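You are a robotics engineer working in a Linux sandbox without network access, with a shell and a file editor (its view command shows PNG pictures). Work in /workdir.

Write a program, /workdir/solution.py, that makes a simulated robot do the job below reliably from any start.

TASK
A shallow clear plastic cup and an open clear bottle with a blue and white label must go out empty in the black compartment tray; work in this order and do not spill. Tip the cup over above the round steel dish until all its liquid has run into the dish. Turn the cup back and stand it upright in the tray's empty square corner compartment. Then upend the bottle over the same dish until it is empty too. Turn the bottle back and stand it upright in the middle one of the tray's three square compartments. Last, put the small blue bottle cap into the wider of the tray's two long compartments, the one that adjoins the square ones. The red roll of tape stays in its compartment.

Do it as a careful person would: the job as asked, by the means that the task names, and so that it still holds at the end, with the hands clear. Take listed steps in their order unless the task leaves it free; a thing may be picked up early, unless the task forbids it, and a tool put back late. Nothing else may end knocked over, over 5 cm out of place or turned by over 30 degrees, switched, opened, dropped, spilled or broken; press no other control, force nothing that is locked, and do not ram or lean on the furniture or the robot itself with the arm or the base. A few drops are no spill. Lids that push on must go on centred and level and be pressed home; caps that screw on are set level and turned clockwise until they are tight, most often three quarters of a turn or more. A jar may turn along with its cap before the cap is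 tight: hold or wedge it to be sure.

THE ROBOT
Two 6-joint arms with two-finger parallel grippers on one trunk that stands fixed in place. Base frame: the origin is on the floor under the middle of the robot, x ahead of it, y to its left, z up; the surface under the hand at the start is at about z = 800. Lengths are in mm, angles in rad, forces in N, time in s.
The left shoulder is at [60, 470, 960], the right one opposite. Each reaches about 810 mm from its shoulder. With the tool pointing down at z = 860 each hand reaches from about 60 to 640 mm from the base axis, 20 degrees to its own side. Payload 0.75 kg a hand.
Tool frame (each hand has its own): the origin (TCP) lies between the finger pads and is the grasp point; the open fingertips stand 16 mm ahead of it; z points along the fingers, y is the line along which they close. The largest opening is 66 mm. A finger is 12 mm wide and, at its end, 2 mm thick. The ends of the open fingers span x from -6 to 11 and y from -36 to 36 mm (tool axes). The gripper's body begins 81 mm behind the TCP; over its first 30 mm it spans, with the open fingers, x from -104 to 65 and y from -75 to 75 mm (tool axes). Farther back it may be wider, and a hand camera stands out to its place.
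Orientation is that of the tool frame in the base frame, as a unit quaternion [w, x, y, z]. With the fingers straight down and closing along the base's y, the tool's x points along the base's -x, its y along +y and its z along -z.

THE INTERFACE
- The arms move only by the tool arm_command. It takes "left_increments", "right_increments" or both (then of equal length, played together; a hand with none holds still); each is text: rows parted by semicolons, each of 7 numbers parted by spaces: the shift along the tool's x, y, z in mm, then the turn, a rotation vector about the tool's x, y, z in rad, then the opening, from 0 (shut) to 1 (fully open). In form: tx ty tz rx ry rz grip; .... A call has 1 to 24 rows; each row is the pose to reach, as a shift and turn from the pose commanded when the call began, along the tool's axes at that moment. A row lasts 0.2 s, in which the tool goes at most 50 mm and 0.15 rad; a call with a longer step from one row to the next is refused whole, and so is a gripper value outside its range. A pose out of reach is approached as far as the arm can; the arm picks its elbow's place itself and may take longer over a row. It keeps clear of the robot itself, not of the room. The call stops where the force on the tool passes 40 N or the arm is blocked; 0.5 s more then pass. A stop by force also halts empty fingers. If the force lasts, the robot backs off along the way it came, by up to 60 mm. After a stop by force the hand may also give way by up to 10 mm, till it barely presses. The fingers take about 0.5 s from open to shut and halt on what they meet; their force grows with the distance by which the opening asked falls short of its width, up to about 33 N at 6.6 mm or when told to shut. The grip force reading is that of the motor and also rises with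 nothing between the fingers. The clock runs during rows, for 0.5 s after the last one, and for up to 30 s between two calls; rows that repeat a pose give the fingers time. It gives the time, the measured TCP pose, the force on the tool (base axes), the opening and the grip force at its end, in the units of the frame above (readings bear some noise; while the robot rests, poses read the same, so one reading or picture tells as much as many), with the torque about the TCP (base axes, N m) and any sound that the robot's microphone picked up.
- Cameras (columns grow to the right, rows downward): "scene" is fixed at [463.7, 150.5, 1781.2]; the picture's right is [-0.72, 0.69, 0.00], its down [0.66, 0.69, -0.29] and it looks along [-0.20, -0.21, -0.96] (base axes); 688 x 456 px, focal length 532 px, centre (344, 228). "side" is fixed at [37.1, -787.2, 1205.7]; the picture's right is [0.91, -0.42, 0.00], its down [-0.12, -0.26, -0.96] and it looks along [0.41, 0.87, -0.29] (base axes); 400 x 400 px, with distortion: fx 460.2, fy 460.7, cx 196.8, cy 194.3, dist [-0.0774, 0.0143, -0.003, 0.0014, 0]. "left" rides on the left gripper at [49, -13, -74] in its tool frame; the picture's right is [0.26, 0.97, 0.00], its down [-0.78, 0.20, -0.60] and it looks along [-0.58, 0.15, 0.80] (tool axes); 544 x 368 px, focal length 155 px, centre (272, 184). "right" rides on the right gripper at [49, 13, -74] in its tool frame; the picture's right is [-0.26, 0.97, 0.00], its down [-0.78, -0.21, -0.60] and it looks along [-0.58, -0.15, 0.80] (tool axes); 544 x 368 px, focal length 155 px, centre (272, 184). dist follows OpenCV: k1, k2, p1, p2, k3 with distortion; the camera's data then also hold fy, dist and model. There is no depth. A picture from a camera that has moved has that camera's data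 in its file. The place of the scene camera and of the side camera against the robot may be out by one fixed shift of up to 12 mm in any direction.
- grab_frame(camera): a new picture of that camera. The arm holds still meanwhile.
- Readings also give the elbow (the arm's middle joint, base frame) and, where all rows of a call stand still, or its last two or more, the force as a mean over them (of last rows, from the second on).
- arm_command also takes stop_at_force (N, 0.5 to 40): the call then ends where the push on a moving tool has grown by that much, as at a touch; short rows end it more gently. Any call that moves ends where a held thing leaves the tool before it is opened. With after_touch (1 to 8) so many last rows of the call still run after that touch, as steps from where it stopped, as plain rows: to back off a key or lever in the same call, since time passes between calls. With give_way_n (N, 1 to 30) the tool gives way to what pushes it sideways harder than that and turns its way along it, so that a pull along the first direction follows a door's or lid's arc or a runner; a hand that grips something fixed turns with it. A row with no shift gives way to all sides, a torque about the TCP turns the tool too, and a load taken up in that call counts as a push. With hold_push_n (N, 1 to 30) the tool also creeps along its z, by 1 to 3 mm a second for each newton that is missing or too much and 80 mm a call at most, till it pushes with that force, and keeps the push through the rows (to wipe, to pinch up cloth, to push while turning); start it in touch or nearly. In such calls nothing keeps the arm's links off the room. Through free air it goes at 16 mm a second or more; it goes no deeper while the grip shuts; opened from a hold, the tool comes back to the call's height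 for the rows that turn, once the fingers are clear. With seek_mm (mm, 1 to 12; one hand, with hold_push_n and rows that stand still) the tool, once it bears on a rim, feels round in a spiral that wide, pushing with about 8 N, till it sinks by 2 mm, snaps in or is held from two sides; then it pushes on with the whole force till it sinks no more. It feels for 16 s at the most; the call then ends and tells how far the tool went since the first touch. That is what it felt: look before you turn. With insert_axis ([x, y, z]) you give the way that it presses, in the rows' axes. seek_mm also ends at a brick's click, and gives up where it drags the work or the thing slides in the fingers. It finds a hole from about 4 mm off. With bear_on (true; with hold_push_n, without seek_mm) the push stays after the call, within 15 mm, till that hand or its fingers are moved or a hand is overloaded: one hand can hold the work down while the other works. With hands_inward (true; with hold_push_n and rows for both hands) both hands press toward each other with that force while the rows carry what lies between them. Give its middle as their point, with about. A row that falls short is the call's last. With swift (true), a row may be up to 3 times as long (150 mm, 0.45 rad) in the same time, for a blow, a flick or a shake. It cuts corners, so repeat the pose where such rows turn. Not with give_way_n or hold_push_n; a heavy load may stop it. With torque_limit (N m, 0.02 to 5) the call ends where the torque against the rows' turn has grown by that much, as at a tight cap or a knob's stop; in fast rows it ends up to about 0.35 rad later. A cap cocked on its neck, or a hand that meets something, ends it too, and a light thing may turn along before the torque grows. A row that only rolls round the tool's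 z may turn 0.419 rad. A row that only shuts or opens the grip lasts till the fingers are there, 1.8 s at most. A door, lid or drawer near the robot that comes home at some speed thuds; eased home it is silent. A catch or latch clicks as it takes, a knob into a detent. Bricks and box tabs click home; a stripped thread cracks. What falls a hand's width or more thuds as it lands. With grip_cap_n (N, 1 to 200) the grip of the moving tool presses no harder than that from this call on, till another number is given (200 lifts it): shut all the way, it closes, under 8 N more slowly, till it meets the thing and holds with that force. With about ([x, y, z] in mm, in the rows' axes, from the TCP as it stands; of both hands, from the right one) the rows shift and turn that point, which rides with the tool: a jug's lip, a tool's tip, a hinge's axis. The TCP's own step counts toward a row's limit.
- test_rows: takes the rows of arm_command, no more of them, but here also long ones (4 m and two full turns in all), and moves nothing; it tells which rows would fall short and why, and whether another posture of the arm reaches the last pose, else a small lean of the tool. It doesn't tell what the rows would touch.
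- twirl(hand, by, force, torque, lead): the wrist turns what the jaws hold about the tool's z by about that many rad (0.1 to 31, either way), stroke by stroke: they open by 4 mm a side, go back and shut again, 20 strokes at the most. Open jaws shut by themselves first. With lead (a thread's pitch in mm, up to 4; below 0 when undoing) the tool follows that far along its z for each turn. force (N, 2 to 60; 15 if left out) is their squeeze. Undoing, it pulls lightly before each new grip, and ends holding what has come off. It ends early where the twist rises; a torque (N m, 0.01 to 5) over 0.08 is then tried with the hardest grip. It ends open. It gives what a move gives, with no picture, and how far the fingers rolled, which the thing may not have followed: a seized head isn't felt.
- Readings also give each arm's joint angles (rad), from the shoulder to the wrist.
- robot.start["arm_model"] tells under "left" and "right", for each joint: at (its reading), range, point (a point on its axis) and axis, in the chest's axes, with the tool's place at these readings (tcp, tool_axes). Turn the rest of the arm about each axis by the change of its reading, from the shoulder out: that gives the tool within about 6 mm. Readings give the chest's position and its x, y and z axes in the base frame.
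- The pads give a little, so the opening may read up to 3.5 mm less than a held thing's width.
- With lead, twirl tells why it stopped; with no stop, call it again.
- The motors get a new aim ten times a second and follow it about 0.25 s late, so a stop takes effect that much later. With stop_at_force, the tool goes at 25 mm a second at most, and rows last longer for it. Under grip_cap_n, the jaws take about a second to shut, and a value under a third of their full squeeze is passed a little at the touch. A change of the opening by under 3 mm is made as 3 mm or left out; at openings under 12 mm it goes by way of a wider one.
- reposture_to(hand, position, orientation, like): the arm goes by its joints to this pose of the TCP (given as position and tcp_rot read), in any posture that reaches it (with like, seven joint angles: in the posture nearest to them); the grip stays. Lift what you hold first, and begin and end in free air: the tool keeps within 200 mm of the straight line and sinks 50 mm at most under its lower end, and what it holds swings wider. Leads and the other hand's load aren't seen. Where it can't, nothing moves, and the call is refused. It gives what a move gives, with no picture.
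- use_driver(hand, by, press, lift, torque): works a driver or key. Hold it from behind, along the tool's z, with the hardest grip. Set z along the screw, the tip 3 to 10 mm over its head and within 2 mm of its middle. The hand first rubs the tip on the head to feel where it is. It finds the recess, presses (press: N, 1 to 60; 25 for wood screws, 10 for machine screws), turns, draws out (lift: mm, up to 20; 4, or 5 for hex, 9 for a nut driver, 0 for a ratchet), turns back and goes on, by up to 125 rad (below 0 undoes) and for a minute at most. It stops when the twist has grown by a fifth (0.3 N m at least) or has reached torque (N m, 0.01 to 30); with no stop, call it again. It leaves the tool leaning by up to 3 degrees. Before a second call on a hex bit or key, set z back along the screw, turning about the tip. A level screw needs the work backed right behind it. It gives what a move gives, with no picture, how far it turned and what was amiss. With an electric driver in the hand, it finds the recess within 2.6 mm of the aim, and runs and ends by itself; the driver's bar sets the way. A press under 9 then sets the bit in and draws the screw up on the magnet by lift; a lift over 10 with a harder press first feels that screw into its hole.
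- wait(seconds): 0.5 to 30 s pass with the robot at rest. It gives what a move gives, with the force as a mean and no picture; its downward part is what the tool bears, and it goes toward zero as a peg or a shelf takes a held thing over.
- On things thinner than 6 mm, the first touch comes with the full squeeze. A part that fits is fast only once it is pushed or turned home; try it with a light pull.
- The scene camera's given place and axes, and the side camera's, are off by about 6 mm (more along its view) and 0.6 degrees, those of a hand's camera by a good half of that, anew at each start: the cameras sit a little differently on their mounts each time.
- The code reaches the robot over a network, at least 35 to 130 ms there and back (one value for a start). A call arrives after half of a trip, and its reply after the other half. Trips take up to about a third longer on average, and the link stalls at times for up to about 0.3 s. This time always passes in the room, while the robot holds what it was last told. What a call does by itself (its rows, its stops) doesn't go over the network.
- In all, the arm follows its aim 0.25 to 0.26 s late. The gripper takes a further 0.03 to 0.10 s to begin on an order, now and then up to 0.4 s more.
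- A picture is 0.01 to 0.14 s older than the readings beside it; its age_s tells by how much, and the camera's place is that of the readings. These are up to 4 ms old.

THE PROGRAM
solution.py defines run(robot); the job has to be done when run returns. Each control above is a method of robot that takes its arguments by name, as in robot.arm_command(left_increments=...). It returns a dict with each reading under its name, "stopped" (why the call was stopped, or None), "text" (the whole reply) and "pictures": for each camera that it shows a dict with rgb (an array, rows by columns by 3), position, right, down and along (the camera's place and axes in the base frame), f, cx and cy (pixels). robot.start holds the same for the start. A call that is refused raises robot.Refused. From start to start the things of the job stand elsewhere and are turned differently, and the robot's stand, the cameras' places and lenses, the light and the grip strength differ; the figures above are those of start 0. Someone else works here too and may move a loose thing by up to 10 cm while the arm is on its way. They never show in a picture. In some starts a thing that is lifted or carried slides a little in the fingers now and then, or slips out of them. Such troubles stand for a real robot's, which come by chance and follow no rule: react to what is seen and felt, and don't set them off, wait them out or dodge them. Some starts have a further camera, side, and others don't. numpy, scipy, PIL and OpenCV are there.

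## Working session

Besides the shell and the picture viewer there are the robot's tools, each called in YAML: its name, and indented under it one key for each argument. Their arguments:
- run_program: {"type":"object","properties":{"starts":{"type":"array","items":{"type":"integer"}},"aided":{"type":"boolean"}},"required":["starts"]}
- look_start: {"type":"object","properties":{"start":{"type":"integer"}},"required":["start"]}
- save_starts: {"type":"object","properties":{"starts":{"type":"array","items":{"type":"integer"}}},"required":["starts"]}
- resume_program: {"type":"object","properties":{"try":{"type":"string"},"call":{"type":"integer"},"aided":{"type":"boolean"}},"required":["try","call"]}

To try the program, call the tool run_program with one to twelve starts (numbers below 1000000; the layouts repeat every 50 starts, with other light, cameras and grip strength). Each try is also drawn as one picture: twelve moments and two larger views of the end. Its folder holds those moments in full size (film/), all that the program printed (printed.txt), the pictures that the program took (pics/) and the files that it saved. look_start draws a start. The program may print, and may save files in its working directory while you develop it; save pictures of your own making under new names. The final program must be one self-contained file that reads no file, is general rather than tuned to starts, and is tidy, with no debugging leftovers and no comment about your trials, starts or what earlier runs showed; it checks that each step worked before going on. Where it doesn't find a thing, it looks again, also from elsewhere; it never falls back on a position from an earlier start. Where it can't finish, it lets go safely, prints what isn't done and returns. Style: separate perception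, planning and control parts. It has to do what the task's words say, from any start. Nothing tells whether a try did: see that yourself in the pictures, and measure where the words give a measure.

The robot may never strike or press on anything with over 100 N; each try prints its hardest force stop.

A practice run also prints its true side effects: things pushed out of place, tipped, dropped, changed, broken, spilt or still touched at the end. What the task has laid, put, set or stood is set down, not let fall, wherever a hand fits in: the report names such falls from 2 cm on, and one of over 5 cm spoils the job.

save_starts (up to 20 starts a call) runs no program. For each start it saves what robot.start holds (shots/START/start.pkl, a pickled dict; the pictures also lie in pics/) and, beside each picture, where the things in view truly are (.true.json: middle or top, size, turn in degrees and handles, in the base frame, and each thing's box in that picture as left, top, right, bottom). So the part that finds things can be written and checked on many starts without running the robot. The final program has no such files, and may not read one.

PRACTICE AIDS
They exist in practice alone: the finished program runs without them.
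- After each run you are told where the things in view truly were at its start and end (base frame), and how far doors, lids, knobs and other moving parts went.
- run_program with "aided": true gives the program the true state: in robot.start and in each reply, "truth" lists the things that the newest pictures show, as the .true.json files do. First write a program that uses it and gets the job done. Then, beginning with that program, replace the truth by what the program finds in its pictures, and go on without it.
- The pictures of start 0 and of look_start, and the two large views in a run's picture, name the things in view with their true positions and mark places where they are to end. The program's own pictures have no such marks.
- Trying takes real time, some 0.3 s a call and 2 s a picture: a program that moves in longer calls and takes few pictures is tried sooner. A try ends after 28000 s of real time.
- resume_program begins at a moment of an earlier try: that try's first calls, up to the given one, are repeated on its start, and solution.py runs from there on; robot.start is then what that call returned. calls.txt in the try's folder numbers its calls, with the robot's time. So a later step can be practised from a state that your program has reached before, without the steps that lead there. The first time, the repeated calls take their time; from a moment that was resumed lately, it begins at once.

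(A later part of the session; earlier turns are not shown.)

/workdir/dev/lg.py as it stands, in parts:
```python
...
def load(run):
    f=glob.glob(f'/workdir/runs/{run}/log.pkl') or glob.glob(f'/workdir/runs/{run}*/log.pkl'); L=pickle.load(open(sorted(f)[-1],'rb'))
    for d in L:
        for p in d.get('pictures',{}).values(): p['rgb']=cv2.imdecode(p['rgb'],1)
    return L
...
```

run_program:
  starts: [40,41,42,43,44,45,46,47,48,49]

```text
start 40: the program ran to its end; ended at 374 s after 170 calls; force stops 0; side effects: none; picture: runs/055_start40/film.png
truly, at the start (base frame, mm): clear scrap cup middle [399.0, 331.0, 816.0], turned 129.0 degrees; steel dish middle [273.0, 21.0, 818.0], turned 100.0 degrees; tray top [297.0, -106.0, 804.0], turned -90.0 degrees; alcohol bottle middle [315.0, 217.0, 874.0], turned 15.0 degrees; tray top [297.0, -180.0, 804.0], turned -90.0 degrees; lid middle [440.0, 60.0, 808.0], turned -90.0 degrees; tray top [356.0, -180.0, 804.0], turned -90.0 degrees; parts tray middle [335.0, -180.0, 817.0], turned -90.0 degrees; insulating tape middle [297.0, -254.0, 813.0], turned -90.0 degrees; flight battery middle [535.0, 100.0, 814.0], turned -90.0 degrees; arming switch middle [529.0, 320.0, 840.0], slid to 0.0 (shut 0.0, open 10.0); pitch stick middle [573.0, 317.0, 851.0], turned to 0.0 degrees (shut -26.0, open 26.0); blue battery plug middle [535.0, -28.0, 804.0], turned 0.0 degrees; red lead of the blue battery middle [546.0, 25.0, 804.0]; black lead of the blue battery middle [556.0, 25.0, 803.0]; beeper switch middle [529.0, 410.0, 840.0], slid to 0.0 (shut 0.0, open 10.0)
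truly, at the end (base frame, mm): clear scrap cup middle [296.0, -104.0, 825.0], turned -135.0 degrees; steel dish middle [273.0, 21.0, 818.0], turned 100.0 degrees; tray top [297.0, -106.0, 804.0], turned -90.0 degrees; alcohol bottle middle [297.0, -181.0, 878.0], turned 125.0 degrees; tray top [297.0, -180.0, 804.0], turned -90.0 degrees; lid middle [355.0, -242.0, 812.0], turned 37.0 degrees; tray top [357.0, -180.0, 804.0], turned -90.0 degrees; beeper switch middle [529.0, 410.0, 840.0], slid to 0.0 (shut 0.0, open 10.0); tail tricopter motor middle [577.0, -483.0, 866.0], turned to -0.0 degrees (shut 0.0, open 360.0); throttle stick middle [564.0, 403.0, 849.0], turned to -26.0 degrees (shut -26.0, open 26.0); stubby screwdriver middle [410.0, 620.0, 816.0], turned -110.0 degrees; arming switch middle [529.0, 320.0, 840.0], slid to 0.0 (shut 0.0, open 10.0); circuit board middle [515.0, 530.0, 804.0], turned -90.0 degrees; radio power switch middle [577.0, 365.0, 840.0], slid to 0.0 (shut 0.0, open 10.0); flight battery middle [440.0, -660.0, 814.0], turned -90.0 degrees; clockwise spare propeller middle [340.0, -660.0, 803.0], turned -78.0 degrees
truly, parts that move: arming switch slides from 0 (shut) to 10 (open) mm: 0 at the start, 0 to 0 on the way, 0 at the end; pitch stick turns from -26 (shut) to 26 (open) degrees: 0 at the start, 0 to 0 on the way, 0 at the end; beeper switch slides from 0 (shut) to 10 (open) mm: 0 at the start, 0 to 0 on the way, 0 at the end; throttle stick turns from -26 (shut) to 26 (open) degrees: -26 at the start, -26 to -26 on the way, -26 at the end; radio power switch slides from 0 (shut) to 10 (open) mm: 0 at the start, 0 to 0 on the way, 0 at the end; flight camera turns from 0 (shut) to 50 (open) degrees: 17 at the start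, 17 to 17 on the way, 17 at the end; front left motor turns from 0 (shut) to 360 (open) degrees: -0 at the start, -0 to -0 on the way, -0 at the end; tail tricopter motor turns from 0 (shut) to 360 (open) degrees: -0 at the start, -0 to -0 on the way, -0 at the end
Done.

start 41: the program ran to its end; ended at 353 s after 169 calls; force stops 0; side effects: none; picture: runs/055_start41/film.png
truly, at the start (base frame, mm): clear scrap cup middle [416.0, 220.0, 816.0], turned 1.0 degrees; steel dish middle [280.0, 8.0, 818.0], turned 16.0 degrees; tray top [297.0, -156.0, 804.0], turned -90.0 degrees; alcohol bottle middle [422.0, 84.0, 874.0], turned -121.0 degrees; tray top [297.0, -230.0, 804.0], turned -90.0 degrees; lid middle [440.0, 10.0, 808.0], turned -90.0 degrees; tray top [356.0, -230.0, 804.0], turned -90.0 degrees; parts tray middle [335.0, -230.0, 817.0], turned -90.0 degrees; insulating tape middle [297.0, -304.0, 813.0], turned -90.0 degrees; blue battery plug middle [535.0, -79.0, 804.0], turned 0.0 degrees; flight battery middle [535.0, 50.0, 814.0], turned -90.0 degrees; arming switch middle [529.0, 270.0, 840.0], slid to 0.0 (shut 0.0, open 10.0); red lead of the blue battery middle [546.0, -25.0, 804.0]; black lead of the blue battery middle [556.0, -25.0, 803.0]; right tricopter motor middle [610.0, -279.0, 822.0], turned to -0.0 degrees (shut 0.0, open 360.0); pitch stick middle [573.0, 267.0, 851.0], turned to 0.0 degrees (shut -26.0, open 26.0)
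truly, at the end (base frame, mm): clear scrap cup middle [298.0, -152.0, 825.0], turned -69.0 degrees; steel dish middle [280.0, 8.0, 818.0], turned 16.0 degrees; tray top [298.0, -154.0, 804.0], turned -90.0 degrees; alcohol bottle middle [296.0, -225.0, 878.0], turned -28.0 degrees; tray top [298.0, -228.0, 804.0], turned -90.0 degrees; lid middle [356.0, -288.0, 812.0], turned 38.0 degrees; tray top [357.0, -228.0, 804.0], turned -90.0 degrees; stubby screwdriver middle [410.0, 570.0, 816.0], turned -110.0 degrees; tail tricopter motor middle [577.0, -533.0, 866.0], turned to -0.0 degrees (shut 0.0, open 360.0); circuit board middle [515.0, 480.0, 804.0], turned -90.0 degrees; throttle stick middle [564.0, 353.0, 849.0], turned to -26.0 degrees (shut -26.0, open 26.0); marker pen middle [280.0, 610.0, 809.0], turned -80.0 degrees; insulating tape middle [298.0, -302.0, 813.0], turned -90.0 degrees; pitch stick middle [573.0, 267.0, 851.0], turned to 0.0 degrees (shut -26.0, open 26.0); radio transmitter middle [569.0, 310.0, 818.0], turned -90.0 degrees; flight battery middle [440.0, -710.0, 814.0], turned -90.0 degrees
truly, parts that move: arming switch slides from 0 (shut) to 10 (open) mm: 0 at the start, 0 to 0 on the way, 0 at the end; right tricopter motor turns from 0 (shut) to 360 (open) degrees: -0 at the start, -0 to -0 on the way, -0 at the end; pitch stick turns from -26 (shut) to 26 (open) degrees: 0 at the start, 0 to 0 on the way, 0 at the end; throttle stick turns from -26 (shut) to 26 (open) degrees: -26 at the start, -26 to -26 on the way, -26 at the end; beeper switch slides from 0 (shut) to 10 (open) mm: 0 at the start, 0 to 0 on the way, 0 at the end; radio power switch slides from 0 (shut) to 10 (open) mm: 0 at the start, 0 to 0 on the way, 0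 at the end; tail tricopter motor turns from 0 (shut) to 360 (open) degrees: -0 at the start, -0 to -0 on the way, -0 at the end; flight camera turns from 0 (shut) to 50 (open) degrees: 17 at the start, 17 to 17 on the way, 17 at the end
Done.

start 42: the program ran to its end; ended at 337 s after 157 calls; force stops 0; side effects: none; picture: runs/055_start42/film.png
truly, at the start (base frame, mm): clear scrap cup middle [350.0, 279.0, 816.0], turned 113.0 degrees; steel dish middle [275.0, 75.0, 818.0], turned -148.0 degrees; tray top [297.0, -106.0, 804.0], turned -90.0 degrees; alcohol bottle middle [448.0, 165.0, 874.0], turned -1.0 degrees; tray top [297.0, -180.0, 804.0], turned -90.0 degrees; lid middle [440.0, 60.0, 808.0], turned -90.0 degrees; tray top [356.0, -180.0, 804.0], turned -90.0 degrees; parts tray middle [335.0, -180.0, 817.0], turned -90.0 degrees; insulating tape middle [297.0, -254.0, 813.0], turned -90.0 degrees; flight battery middle [535.0, 100.0, 814.0], turned -90.0 degrees; arming switch middle [529.0, 320.0, 840.0], slid to 0.0 (shut 0.0, open 10.0); pitch stick middle [573.0, 317.0, 851.0], turned to 0.0 degrees (shut -26.0, open 26.0); red lead of the blue battery middle [546.0, 25.0, 804.0]; black lead of the blue battery middle [556.0, 25.0, 803.0]; blue battery plug middle [535.0, -29.0, 804.0], turned 0.0 degrees; beeper switch middle [529.0, 410.0, 840.0], slid to 0.0 (shut 0.0, open 10.0)
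truly, at the end (base frame, mm): clear scrap cup middle [297.0, -103.0, 825.0], turned -45.0 degrees; steel dish middle [275.0, 75.0, 818.0], turned -148.0 degrees; tray top [298.0, -104.0, 804.0], turned -90.0 degrees; alcohol bottle middle [298.0, -179.0, 878.0], turned -33.0 degrees; tray top [298.0, -178.0, 804.0], turned -90.0 degrees; lid middle [353.0, -238.0, 812.0], turned 36.0 degrees; tray top [357.0, -179.0, 804.0], turned -90.0 degrees; tail tricopter motor middle [577.0, -483.0, 866.0], turned to -0.0 degrees (shut 0.0, open 360.0); beeper switch middle [529.0, 410.0, 840.0], slid to 0.0 (shut 0.0, open 10.0); throttle stick middle [564.0, 403.0, 849.0], turned to -26.0 degrees (shut -26.0, open 26.0); stubby screwdriver middle [410.0, 620.0, 816.0], turned -110.0 degrees; arming switch middle [529.0, 320.0, 840.0], slid to 0.0 (shut 0.0, open 10.0); circuit board middle [515.0, 530.0, 804.0], turned -90.0 degrees; radio power switch middle [577.0, 365.0, 840.0], slid to 0.0 (shut 0.0, open 10.0); flight battery middle [440.0, -660.0, 814.0], turned -90.0 degrees; pitch stick middle [573.0, 317.0, 851.0], turned to 0.0 degrees (shut -26.0, open 26.0)
truly, parts that move: arming switch slides from 0 (shut) to 10 (open) mm: 0 at the start, 0 to 0 on the way, 0 at the end; pitch stick turns from -26 (shut) to 26 (open) degrees: 0 at the start, 0 to 0 on the way, 0 at the end; beeper switch slides from 0 (shut) to 10 (open) mm: 0 at the start, 0 to 0 on the way, 0 at the end; throttle stick turns from -26 (shut) to 26 (open) degrees: -26 at the start, -26 to -26 on the way, -26 at the end; radio power switch slides from 0 (shut) to 10 (open) mm: 0 at the start, 0 to 0 on the way, 0 at the end; right tricopter motor turns from 0 (shut) to 360 (open) degrees: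 -0 at the start, -0 to -0 on the way, -0 at the end; tail tricopter motor turns from 0 (shut) to 360 (open) degrees: -0 at the start, -0 to -0 on the way, -0 at the end; front left motor turns from 0 (shut) to 360 (open) degrees: -0 at the start, -0 to -0 on the way, -0 at the end
Done.

start 43: the program ran to its end; ended at 427 s after 210 calls; force stops 0; side effects: none; picture: runs/055_start43/film.png
truly, at the start (base frame, mm): clear scrap cup middle [340.0, 297.0, 816.0], turned -12.0 degrees; steel dish middle [297.0, 63.0, 818.0], turned 116.0 degrees; tray top [297.0, -56.0, 804.0], turned -90.0 degrees; alcohol bottle middle [385.0, 188.0, 874.0], turned 81.0 degrees; tray top [297.0, -130.0, 804.0], turned -90.0 degrees; lid middle [440.0, 110.0, 808.0], turned -90.0 degrees; tray top [356.0, -130.0, 804.0], turned -90.0 degrees; parts tray middle [335.0, -130.0, 817.0], turned -90.0 degrees; insulating tape middle [297.0, -204.0, 813.0], turned -90.0 degrees; flight battery middle [535.0, 150.0, 814.0], turned -90.0 degrees; blue battery plug middle [535.0, 22.0, 804.0], turned 0.0 degrees; arming switch middle [529.0, 370.0, 840.0], slid to 0.0 (shut 0.0, open 10.0); red lead of the blue battery middle [546.0, 75.0, 804.0]; black lead of the blue battery middle [556.0, 75.0, 803.0]; beeper switch middle [529.0, 460.0, 840.0], slid to 0.0 (shut 0.0, open 10.0); radio transmitter middle [569.0, 410.0, 818.0], turned -90.0 degrees
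truly, at the end (base frame, mm): clear scrap cup middle [296.0, -52.0, 822.0], turned 103.0 degrees; steel dish middle [297.0, 63.0, 818.0], turned 116.0 degrees; tray top [297.0, -54.0, 804.0], turned -90.0 degrees; alcohol bottle middle [300.0, -129.0, 878.0], turned 74.0 degrees; tray top [297.0, -128.0, 804.0], turned -90.0 degrees; lid middle [354.0, -188.0, 812.0], turned 34.0 degrees; tray top [357.0, -128.0, 804.0], turned -90.0 degrees; beeper switch middle [529.0, 460.0, 840.0], slid to 0.0 (shut 0.0, open 10.0); tail tricopter motor middle [577.0, -433.0, 866.0], turned to -0.0 degrees (shut 0.0, open 360.0); arming switch middle [529.0, 370.0, 840.0], slid to 0.0 (shut 0.0, open 10.0); flight battery middle [440.0, -610.0, 814.0], turned -90.0 degrees; clockwise spare propeller middle [340.0, -610.0, 803.0], turned -78.0 degrees; anticlockwise spare propeller middle [280.0, -610.0, 803.0], turned -96.0 degrees; radio transmitter middle [569.0, 410.0, 818.0], turned -90.0 degrees; circuit board middle [515.0, 580.0, 804.0], turned -90.0 degrees; stubby screwdriver middle [410.0, 670.0, 816.0], turned -110.0 degrees
truly, parts that move: arming switch slides from 0 (shut) to 10 (open) mm: 0 at the start, 0 to 0 on the way, 0 at the end; beeper switch slides from 0 (shut) to 10 (open) mm: 0 at the start, 0 to 0 on the way, 0 at the end; tail tricopter motor turns from 0 (shut) to 360 (open) degrees: -0 at the start, -0 to -0 on the way, -0 at the end; pitch stick turns from -26 (shut) to 26 (open) degrees: 0 at the start, 0 to 0 on the way, 0 at the end; right tricopter motor turns from 0 (shut) to 360 (open) degrees: -0 at the start, -0 to -0 on the way, -0 at the end; flight camera turns from 0 (shut) to 50 (open) degrees: 17 at the start, 17 to 17 on the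 way, 17 at the end; front left motor turns from 0 (shut) to 360 (open) degrees: -0 at the start, -0 to -0 on the way, -0 at the end
Done.

start 44: the program ran to its end; ended at 353 s after 167 calls; force stops 0; side effects: none; picture: runs/055_start44/film.png
truly, at the start (base frame, mm): clear scrap cup middle [343.0, 169.0, 816.0], turned -1.0 degrees; steel dish middle [316.0, 20.0, 818.0], turned -146.0 degrees; tray top [297.0, -106.0, 804.0], turned -90.0 degrees; alcohol bottle middle [478.0, 187.0, 874.0], turned 84.0 degrees; tray top [297.0, -180.0, 804.0], turned -90.0 degrees; lid middle [440.0, 60.0, 808.0], turned -90.0 degrees; tray top [356.0, -180.0, 804.0], turned -90.0 degrees; parts tray middle [335.0, -180.0, 817.0], turned -90.0 degrees; insulating tape middle [297.0, -254.0, 813.0], turned -90.0 degrees; flight battery middle [535.0, 100.0, 814.0], turned -90.0 degrees; red lead of the blue battery middle [546.0, 25.0, 804.0]; black lead of the blue battery middle [556.0, 25.0, 803.0]; blue battery plug middle [535.0, -29.0, 804.0], turned 0.0 degrees; radio transmitter middle [569.0, 360.0, 818.0], turned -90.0 degrees; right tricopter motor middle [610.0, -229.0, 822.0], turned to -0.0 degrees (shut 0.0, open 360.0)
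truly, at the end (base frame, mm): clear scrap cup middle [297.0, -103.0, 822.0], turned -52.0 degrees; steel dish middle [316.0, 20.0, 818.0], turned -146.0 degrees; tray top [298.0, -105.0, 804.0], turned -90.0 degrees; alcohol bottle middle [291.0, -178.0, 878.0], turned 76.0 degrees; tray top [297.0, -179.0, 804.0], turned -90.0 degrees; lid middle [353.0, -227.0, 812.0], turned 28.0 degrees; tray top [357.0, -179.0, 804.0], turned -90.0 degrees; tail tricopter motor middle [577.0, -483.0, 866.0], turned to -0.0 degrees (shut 0.0, open 360.0); stubby screwdriver middle [410.0, 620.0, 816.0], turned -110.0 degrees; circuit board middle [515.0, 530.0, 804.0], turned -90.0 degrees; flight battery middle [440.0, -660.0, 814.0], turned -90.0 degrees; marker pen middle [280.0, 660.0, 809.0], turned -80.0 degrees; clockwise spare propeller middle [340.0, -660.0, 803.0], turned -78.0 degrees; radio transmitter middle [569.0, 360.0, 818.0], turned -90.0 degrees; anticlockwise spare propeller middle [280.0, -660.0, 803.0], turned -96.0 degrees; insulating tape middle [297.0, -253.0, 813.0], turned -90.0 degrees
truly, parts that move: right tricopter motor turns from 0 (shut) to 360 (open) degrees: -0 at the start, -0 to -0 on the way, -0 at the end; tail tricopter motor turns from 0 (shut) to 360 (open) degrees: -0 at the start, -0 to -0 on the way, -0 at the end; arming switch slides from 0 (shut) to 10 (open) mm: 0 at the start, 0 to 0 on the way, 0 at the end; flight camera turns from 0 (shut) to 50 (open) degrees: 17 at the start, 17 to 17 on the way, 17 at the end; pitch stick turns from -26 (shut) to 26 (open) degrees: 0 at the start, 0 to 0 on the way, 0 at the end; radio power switch slides from 0 (shut) to 10 (open) mm: 0 at the start, 0 to 0 on the way, 0 at the end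; throttle stick turns from -26 (shut) to 26 (open) degrees: -26 at the start, -26 to -26 on the way, -26 at the end; front left motor turns from 0 (shut) to 360 (open) degrees: -0 at the start, -0 to -0 on the way, -0 at the end
Done.

start 45: the program ran to its end; ended at 363 s after 165 calls; force stops 0; side effects: none; picture: runs/055_start45/film.png
truly, at the start (base frame, mm): clear scrap cup middle [381.0, 308.0, 816.0], turned 115.0 degrees; steel dish middle [279.0, 56.0, 818.0], turned 105.0 degrees; tray top [297.0, -106.0, 804.0], turned -90.0 degrees; alcohol bottle middle [439.0, 178.0, 874.0], turned -100.0 degrees; tray top [297.0, -180.0, 804.0], turned -90.0 degrees; lid middle [440.0, 60.0, 808.0], turned -90.0 degrees; tray top [356.0, -180.0, 804.0], turned -90.0 degrees; parts tray middle [335.0, -180.0, 817.0], turned -90.0 degrees; insulating tape middle [297.0, -254.0, 813.0], turned -90.0 degrees; arming switch middle [529.0, 320.0, 840.0], slid to 0.0 (shut 0.0, open 10.0); pitch stick middle [573.0, 317.0, 851.0], turned to 0.0 degrees (shut -26.0, open 26.0); flight battery middle [535.0, 100.0, 814.0], turned -90.0 degrees; beeper switch middle [529.0, 410.0, 840.0], slid to 0.0 (shut 0.0, open 10.0); radio power switch middle [577.0, 365.0, 840.0], slid to 0.0 (shut 0.0, open 10.0); throttle stick middle [564.0, 403.0, 849.0], turned to -26.0 degrees (shut -26.0, open 26.0); radio transmitter middle [569.0, 360.0, 818.0], turned -90.0 degrees
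truly, at the end (base frame, mm): clear scrap cup middle [297.0, -101.0, 822.0], turned -154.0 degrees; steel dish middle [279.0, 56.0, 818.0], turned 105.0 degrees; tray top [299.0, -103.0, 804.0], turned -90.0 degrees; alcohol bottle middle [300.0, -178.0, 878.0], turned -134.0 degrees; tray top [299.0, -177.0, 804.0], turned -90.0 degrees; lid middle [356.0, -237.0, 812.0], turned 35.0 degrees; tray top [358.0, -177.0, 804.0], turned -90.0 degrees; tail tricopter motor middle [577.0, -483.0, 866.0], turned to -0.0 degrees (shut 0.0, open 360.0); beeper switch middle [529.0, 410.0, 840.0], slid to 0.0 (shut 0.0, open 10.0); throttle stick middle [564.0, 403.0, 849.0], turned to -26.0 degrees (shut -26.0, open 26.0); stubby screwdriver middle [410.0, 620.0, 816.0], turned -110.0 degrees; arming switch middle [529.0, 320.0, 840.0], slid to 0.0 (shut 0.0, open 10.0); circuit board middle [515.0, 530.0, 804.0], turned -90.0 degrees; radio power switch middle [577.0, 365.0, 840.0], slid to 0.0 (shut 0.0, open 10.0); flight battery middle [440.0, -660.0, 814.0], turned -90.0 degrees; pitch stick middle [573.0, 317.0, 851.0], turned to 0.0 degrees (shut -26.0, open 26.0)
truly, parts that move: arming switch slides from 0 (shut) to 10 (open) mm: 0 at the start, 0 to 0 on the way, 0 at the end; pitch stick turns from -26 (shut) to 26 (open) degrees: 0 at the start, 0 to 0 on the way, 0 at the end; beeper switch slides from 0 (shut) to 10 (open) mm: 0 at the start, 0 to 0 on the way, 0 at the end; radio power switch slides from 0 (shut) to 10 (open) mm: 0 at the start, 0 to 0 on the way, 0 at the end; throttle stick turns from -26 (shut) to 26 (open) degrees: -26 at the start, -26 to -26 on the way, -26 at the end; tail tricopter motor turns from 0 (shut) to 360 (open) degrees: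 -0 at the start, -0 to -0 on the way, -0 at the end; flight camera turns from 0 (shut) to 50 (open) degrees: 17 at the start, 17 to 17 on the way, 17 at the end; right tricopter motor turns from 0 (shut) to 360 (open) degrees: -0 at the start, -0 to -0 on the way, -0 at the end
Done.

start 46: the program ran to its end; ended at 396 s after 198 calls; force stops 0; side effects: none; picture: runs/055_start46/film.png
truly, at the start (base frame, mm): clear scrap cup middle [436.0, 215.0, 816.0], turned 17.0 degrees; steel dish middle [405.0, 0.0, 818.0], turned -90.0 degrees; tray top [347.0, -106.0, 804.0], turned -90.0 degrees; alcohol bottle middle [411.0, 107.0, 874.0], turned 26.0 degrees; tray top [347.0, -180.0, 804.0], turned -90.0 degrees; lid middle [490.0, 60.0, 808.0], turned -90.0 degrees; tray top [406.0, -180.0, 804.0], turned -90.0 degrees; parts tray middle [385.0, -180.0, 817.0], turned -90.0 degrees; insulating tape middle [347.0, -254.0, 813.0], turned -90.0 degrees; flight battery middle [585.0, 100.0, 814.0], turned -90.0 degrees; blue battery plug middle [585.0, -28.0, 804.0], turned 0.0 degrees; red lead of the blue battery middle [596.0, 25.0, 804.0]; black lead of the blue battery middle [606.0, 25.0, 803.0]; arming switch middle [579.0, 320.0, 840.0], slid to 0.0 (shut 0.0, open 10.0)
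truly, at the end (base frame, mm): clear scrap cup middle [346.0, -103.0, 822.0], turned 26.0 degrees; steel dish middle [405.0, 0.0, 818.0], turned -90.0 degrees; tray top [348.0, -105.0, 804.0], turned -90.0 degrees; alcohol bottle middle [350.0, -177.0, 878.0], turned -16.0 degrees; tray top [348.0, -179.0, 804.0], turned -90.0 degrees; lid middle [404.0, -240.0, 812.0], turned 60.0 degrees; tray top [407.0, -179.0, 804.0], turned -90.0 degrees; tail tricopter motor middle [627.0, -483.0, 866.0], turned to -0.0 degrees (shut 0.0, open 360.0); stubby screwdriver middle [460.0, 620.0, 816.0], turned -110.0 degrees; marker pen middle [330.0, 660.0, 809.0], turned -80.0 degrees; clockwise spare propeller middle [390.0, -660.0, 803.0], turned -78.0 degrees; anticlockwise spare propeller middle [330.0, -660.0, 803.0], turned -96.0 degrees; flight battery middle [490.0, -660.0, 814.0], turned -90.0 degrees; arming switch middle [579.0, 320.0, 840.0], slid to 0.0 (shut 0.0, open 10.0); insulating tape middle [348.0, -253.0, 813.0], turned -90.0 degrees; pitch stick middle [623.0, 317.0, 851.0], turned to 0.0 degrees (shut -26.0, open 26.0)
truly, parts that move: arming switch slides from 0 (shut) to 10 (open) mm: 0 at the start, 0 to 0 on the way, 0 at the end; tail tricopter motor turns from 0 (shut) to 360 (open) degrees: -0 at the start, -0 to -0 on the way, -0 at the end; pitch stick turns from -26 (shut) to 26 (open) degrees: 0 at the start, 0 to 0 on the way, 0 at the end; radio power switch slides from 0 (shut) to 10 (open) mm: 0 at the start, 0 to 0 on the way, 0 at the end; throttle stick turns from -26 (shut) to 26 (open) degrees: -26 at the start, -26 to -26 on the way, -26 at the end; right tricopter motor turns from 0 (shut) to 360 (open) degrees: -0 at the start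, -0 to -0 on the way, -0 at the end; flight camera turns from 0 (shut) to 50 (open) degrees: 17 at the start, 17 to 17 on the way, 17 at the end; beeper switch slides from 0 (shut) to 10 (open) mm: 0 at the start, 0 to 0 on the way, 0 at the end
Done.

start 47: the program ran to its end; ended at 338 s after 161 calls; force stops 0; side effects: none; picture: runs/055_start47/film.png
truly, at the start (base frame, mm): clear scrap cup middle [348.0, 233.0, 816.0], turned -165.0 degrees; steel dish middle [325.0, -28.0, 818.0], turned -97.0 degrees; tray top [297.0, -156.0, 804.0], turned -90.0 degrees; alcohol bottle middle [328.0, 65.0, 874.0], turned 97.0 degrees; tray top [297.0, -230.0, 804.0], turned -90.0 degrees; lid middle [440.0, 10.0, 808.0], turned -90.0 degrees; tray top [356.0, -230.0, 804.0], turned -90.0 degrees; parts tray middle [335.0, -230.0, 817.0], turned -90.0 degrees; insulating tape middle [297.0, -304.0, 813.0], turned -90.0 degrees; flight battery middle [535.0, 50.0, 814.0], turned -90.0 degrees; blue battery plug middle [535.0, -79.0, 804.0], turned 0.0 degrees; red lead of the blue battery middle [546.0, -25.0, 804.0]; pitch stick middle [573.0, 267.0, 851.0], turned to 0.0 degrees (shut -26.0, open 26.0); black lead of the blue battery middle [556.0, -25.0, 803.0]; right tricopter motor middle [610.0, -279.0, 822.0], turned to -0.0 degrees (shut 0.0, open 360.0); radio transmitter middle [569.0, 310.0, 818.0], turned -90.0 degrees
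truly, at the end (base frame, mm): clear scrap cup middle [297.0, -151.0, 825.0], turned -13.0 degrees; steel dish middle [325.0, -28.0, 818.0], turned -97.0 degrees; tray top [296.0, -153.0, 804.0], turned -90.0 degrees; alcohol bottle middle [294.0, -223.0, 878.0], turned -176.0 degrees; tray top [297.0, -227.0, 804.0], turned -90.0 degrees; lid middle [354.0, -287.0, 812.0], turned 28.0 degrees; tray top [356.0, -227.0, 804.0], turned -90.0 degrees; stubby screwdriver middle [410.0, 570.0, 816.0], turned -110.0 degrees; tail tricopter motor middle [577.0, -533.0, 866.0], turned to -0.0 degrees (shut 0.0, open 360.0); throttle stick middle [564.0, 353.0, 849.0], turned to -26.0 degrees (shut -26.0, open 26.0); circuit board middle [515.0, 480.0, 804.0], turned -90.0 degrees; marker pen middle [280.0, 610.0, 809.0], turned -80.0 degrees; insulating tape middle [297.0, -301.0, 813.0], turned -90.0 degrees; pitch stick middle [573.0, 267.0, 851.0], turned to 0.0 degrees (shut -26.0, open 26.0); flight battery middle [440.0, -710.0, 814.0], turned -90.0 degrees; radio transmitter middle [569.0, 310.0, 818.0], turned -90.0 degrees
truly, parts that move: pitch stick turns from -26 (shut) to 26 (open) degrees: 0 at the start, 0 to 0 on the way, 0 at the end; right tricopter motor turns from 0 (shut) to 360 (open) degrees: -0 at the start, -0 to -0 on the way, -0 at the end; tail tricopter motor turns from 0 (shut) to 360 (open) degrees: -0 at the start, -0 to -0 on the way, -0 at the end; throttle stick turns from -26 (shut) to 26 (open) degrees: -26 at the start, -26 to -26 on the way, -26 at the end; arming switch slides from 0 (shut) to 10 (open) mm: 0 at the start, 0 to 0 on the way, 0 at the end; radio power switch slides from 0 (shut) to 10 (open) mm: 0 at the start,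 0 to 0 on the way, 0 at the end; beeper switch slides from 0 (shut) to 10 (open) mm: 0 at the start, 0 to 0 on the way, 0 at the end; flight camera turns from 0 (shut) to 50 (open) degrees: 17 at the start, 17 to 17 on the way, 17 at the end
Done.

start 48: the program ran to its end; ended at 379 s after 198 calls; force stops 0; side effects: none; picture: runs/055_start48/film.png
truly, at the start (base frame, mm): clear scrap cup middle [408.0, 281.0, 816.0], turned -16.0 degrees; steel dish middle [371.0, 76.0, 818.0], turned 11.0 degrees; tray top [347.0, -106.0, 804.0], turned -90.0 degrees; alcohol bottle middle [498.0, 188.0, 874.0], turned 94.0 degrees; tray top [347.0, -180.0, 804.0], turned -90.0 degrees; lid middle [490.0, 60.0, 808.0], turned -90.0 degrees; tray top [406.0, -180.0, 804.0], turned -90.0 degrees; parts tray middle [385.0, -180.0, 817.0], turned -90.0 degrees; insulating tape middle [347.0, -254.0, 813.0], turned -90.0 degrees; flight battery middle [585.0, 100.0, 814.0], turned -90.0 degrees; blue battery plug middle [585.0, -29.0, 804.0], turned 0.0 degrees; red lead of the blue battery middle [596.0, 25.0, 804.0]; black lead of the blue battery middle [606.0, 25.0, 803.0]
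truly, at the end (base frame, mm): clear scrap cup middle [348.0, -104.0, 825.0], turned -92.0 degrees; steel dish middle [371.0, 76.0, 818.0], turned 11.0 degrees; tray top [348.0, -105.0, 804.0], turned -90.0 degrees; alcohol bottle middle [349.0, -179.0, 878.0], turned 87.0 degrees; tray top [348.0, -179.0, 804.0], turned -90.0 degrees; lid middle [403.0, -239.0, 812.0], turned -1.0 degrees; tray top [407.0, -179.0, 804.0], turned -90.0 degrees; tail tricopter motor middle [627.0, -483.0, 866.0], turned to -0.0 degrees (shut 0.0, open 360.0); stubby screwdriver middle [460.0, 620.0, 816.0], turned -110.0 degrees; clockwise spare propeller middle [390.0, -660.0, 803.0], turned -78.0 degrees; anticlockwise spare propeller middle [330.0, -660.0, 803.0], turned -96.0 degrees; marker pen middle [330.0, 660.0, 809.0], turned -80.0 degrees; throttle stick middle [614.0, 403.0, 849.0], turned to -26.0 degrees (shut -26.0, open 26.0); flight battery middle [490.0, -660.0, 814.0], turned -90.0 degrees; insulating tape middle [347.0, -253.0, 813.0], turned -90.0 degrees; circuit board middle [565.0, 530.0, 804.0], turned -90.0 degrees
truly, parts that move: tail tricopter motor turns from 0 (shut) to 360 (open) degrees: -0 at the start, -0 to -0 on the way, -0 at the end; throttle stick turns from -26 (shut) to 26 (open) degrees: -26 at the start, -26 to -26 on the way, -26 at the end; pitch stick turns from -26 (shut) to 26 (open) degrees: 0 at the start, 0 to 0 on the way, 0 at the end; arming switch slides from 0 (shut) to 10 (open) mm: 0 at the start, 0 to 0 on the way, 0 at the end; beeper switch slides from 0 (shut) to 10 (open) mm: 0 at the start, 0 to 0 on the way, 0 at the end; radio power switch slides from 0 (shut) to 10 (open) mm: 0 at the start, 0 to 0 on the way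, 0 at the end; right tricopter motor turns from 0 (shut) to 360 (open) degrees: -0 at the start, -0 to -0 on the way, -0 at the end; flight camera turns from 0 (shut) to 50 (open) degrees: 17 at the start, 17 to 17 on the way, 17 at the end
Done.

start 49: the program ran to its end; ended at 378 s after 176 calls; force stops 0; side effects: none; picture: runs/055_start49/film.png
truly, at the start (base frame, mm): clear scrap cup middle [361.0, 319.0, 816.0], turned -136.0 degrees; steel dish middle [317.0, 111.0, 818.0], turned -157.0 degrees; tray top [297.0, -106.0, 804.0], turned -90.0 degrees; alcohol bottle middle [460.0, 194.0, 874.0], turned -154.0 degrees; tray top [297.0, -180.0, 804.0], turned -90.0 degrees; lid middle [440.0, 60.0, 808.0], turned -90.0 degrees; tray top [356.0, -180.0, 804.0], turned -90.0 degrees; parts tray middle [335.0, -180.0, 817.0], turned -90.0 degrees; insulating tape middle [297.0, -254.0, 813.0], turned -90.0 degrees; arming switch middle [529.0, 320.0, 840.0], slid to 0.0 (shut 0.0, open 10.0); flight battery middle [535.0, 100.0, 814.0], turned -90.0 degrees; pitch stick middle [573.0, 317.0, 851.0], turned to 0.0 degrees (shut -26.0, open 26.0); blue battery plug middle [535.0, -29.0, 804.0], turned 0.0 degrees; beeper switch middle [529.0, 410.0, 840.0], slid to 0.0 (shut 0.0, open 10.0); red lead of the blue battery middle [546.0, 25.0, 804.0]; radio power switch middle [577.0, 365.0, 840.0], slid to 0.0 (shut 0.0, open 10.0)
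truly, at the end (base frame, mm): clear scrap cup middle [296.0, -103.0, 822.0], turned -26.0 degrees; steel dish middle [317.0, 111.0, 818.0], turned -157.0 degrees; tray top [297.0, -105.0, 804.0], turned -90.0 degrees; alcohol bottle middle [299.0, -179.0, 878.0], turned -154.0 degrees; tray top [297.0, -179.0, 804.0], turned -90.0 degrees; lid middle [354.0, -239.0, 812.0], turned 35.0 degrees; tray top [357.0, -179.0, 804.0], turned -90.0 degrees; beeper switch middle [529.0, 410.0, 840.0], slid to 0.0 (shut 0.0, open 10.0); tail tricopter motor middle [577.0, -483.0, 866.0], turned to -0.0 degrees (shut 0.0, open 360.0); throttle stick middle [564.0, 403.0, 849.0], turned to -26.0 degrees (shut -26.0, open 26.0); stubby screwdriver middle [410.0, 620.0, 816.0], turned -110.0 degrees; circuit board middle [515.0, 530.0, 804.0], turned -90.0 degrees; arming switch middle [529.0, 320.0, 840.0], slid to 0.0 (shut 0.0, open 10.0); radio power switch middle [577.0, 365.0, 840.0], slid to 0.0 (shut 0.0, open 10.0); flight battery middle [440.0, -660.0, 814.0], turned -90.0 degrees; clockwise spare propeller middle [340.0, -660.0, 803.0], turned -78.0 degrees
truly, parts that move: arming switch slides from 0 (shut) to 10 (open) mm: 0 at the start, 0 to 0 on the way, 0 at the end; pitch stick turns from -26 (shut) to 26 (open) degrees: 0 at the start, 0 to 0 on the way, 0 at the end; beeper switch slides from 0 (shut) to 10 (open) mm: 0 at the start, 0 to 0 on the way, 0 at the end; radio power switch slides from 0 (shut) to 10 (open) mm: 0 at the start, 0 to 0 on the way, 0 at the end; tail tricopter motor turns from 0 (shut) to 360 (open) degrees: -0 at the start, -0 to -0 on the way, -0 at the end; throttle stick turns from -26 (shut) to 26 (open) degrees: -26 at the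 start, -26 to -26 on the way, -26 at the end; right tricopter motor turns from 0 (shut) to 360 (open) degrees: -0 at the start, -0 to -0 on the way, -0 at the end; front left motor turns from 0 (shut) to 360 (open) degrees: -0 at the start, -0 to -0 on the way, -0 at the end
Done.
```

View /workdir/runs/055_start40/film.png

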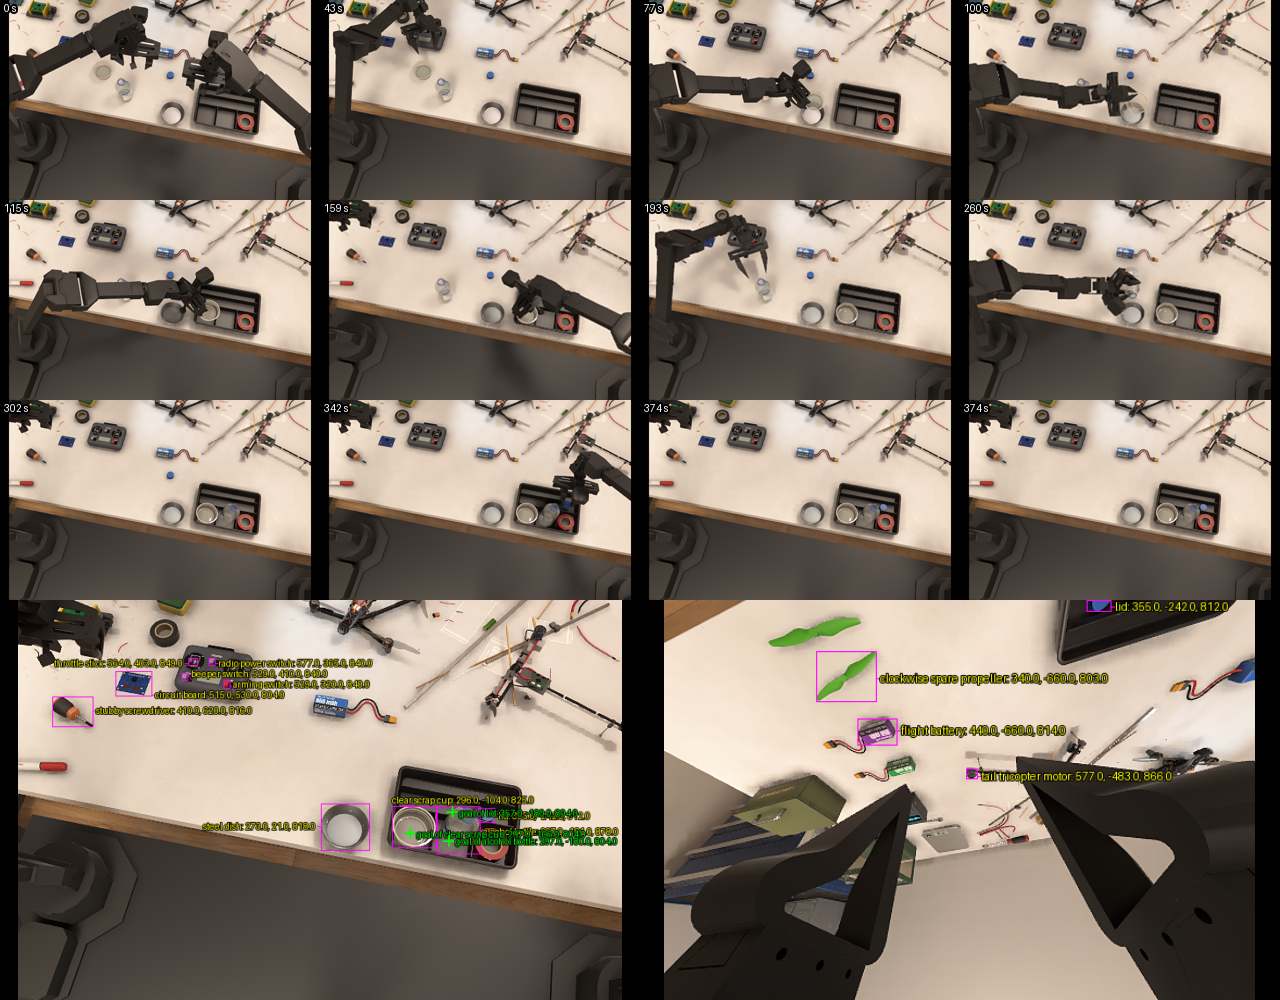

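```bash
cd /workdir/runs; ls 055_start40 055_start40/film; ls 055_start40/pics | tail -8; for s in 40 41 42 43 44 45 46 47 48 49; do echo "$s: $(cat 055_start$s/printed.txt | tr '\n' '|')  $(wc -l < 055_start$s/calls.txt)"; done; sed -n 1,12p 055_start43/calls.txt | cut -c1-200
```

```text
055_start40:
calls.txt
film
film.png
pics
printed.txt
solution.py

055_start40/film:
00_0s.png
01_43s.png
02_77s.png
03_100s.png
04_115s.png
05_159s.png
06_193s.png
07_260s.png
08_302s.png
09_342s.png
10_374s.png
11_374s.png
193_scene.json
193_scene.png
194_scene.json
194_scene.png
195_scene.json
195_scene.png
196_scene.json
196_scene.png
40: Done.|  170
41: Done.|  169
42: Done.|  157
43: Done.|  210
44: Done.|  167
45: Done.|  165
46: Done.|  198
47: Done.|  161
48: Done.|  198
49: Done.|  176
1 2.0 s reposture_to
2 3.8 s reposture_to
3 3.8 s grab_frame
4 32.4 s grab_frame
5 39.4 s arm_command
6 41.5 s arm_command
7 41.6 s grab_frame
8 41.9 s grab_frame
9 44.9 s arm_command
10 47.3 s arm_command
11 48.5 s arm_command
12 48.5 s grab_frame
```

```bash
cd /workdir/dev; cat > endm.py <<'EOF'
import glob, json, numpy as np, cv2
ends = {40:(310,-110),41:(310,-150),42:(310,-90),43:(320,-60),44:(320,-110),45:(310,-100),46:(380,-120),47:(320,-160),48:(370,-90),49:(320,-80)}
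tiles=[]
for s,(x,y) in ends.items():
    f=sorted(glob.glob(f'../runs/055_start{s}/pics/*_scene.png'))[-1]
    d=json.load(open(f[:-3]+'json')); im=cv2.imread(f)
    p=np.array([x,y,830.])-d['position']; c=np.array([p@d['right'],p@d['down']])/(p@np.array(d['along']))*d['f']+[d['cx'],d['cy']]
    t=cv2.getRectSubPix(im,(250,190),tuple(map(float,c)))
    t=cv2.resize(t,None,fx=2,fy=2,interpolation=cv2.INTER_CUBIC); cv2.putText(t,str(s),(5,25),0,.9,(0,0,255),2); tiles.append(t)
tiles+= [0*tiles[0]]*2
cv2.imwrite('end_055.png',np.vstack([np.hstack(tiles[i:i+3]) for i in range(0,12,3)]))
EOF
python endm.py
```

```text
(no output)
```

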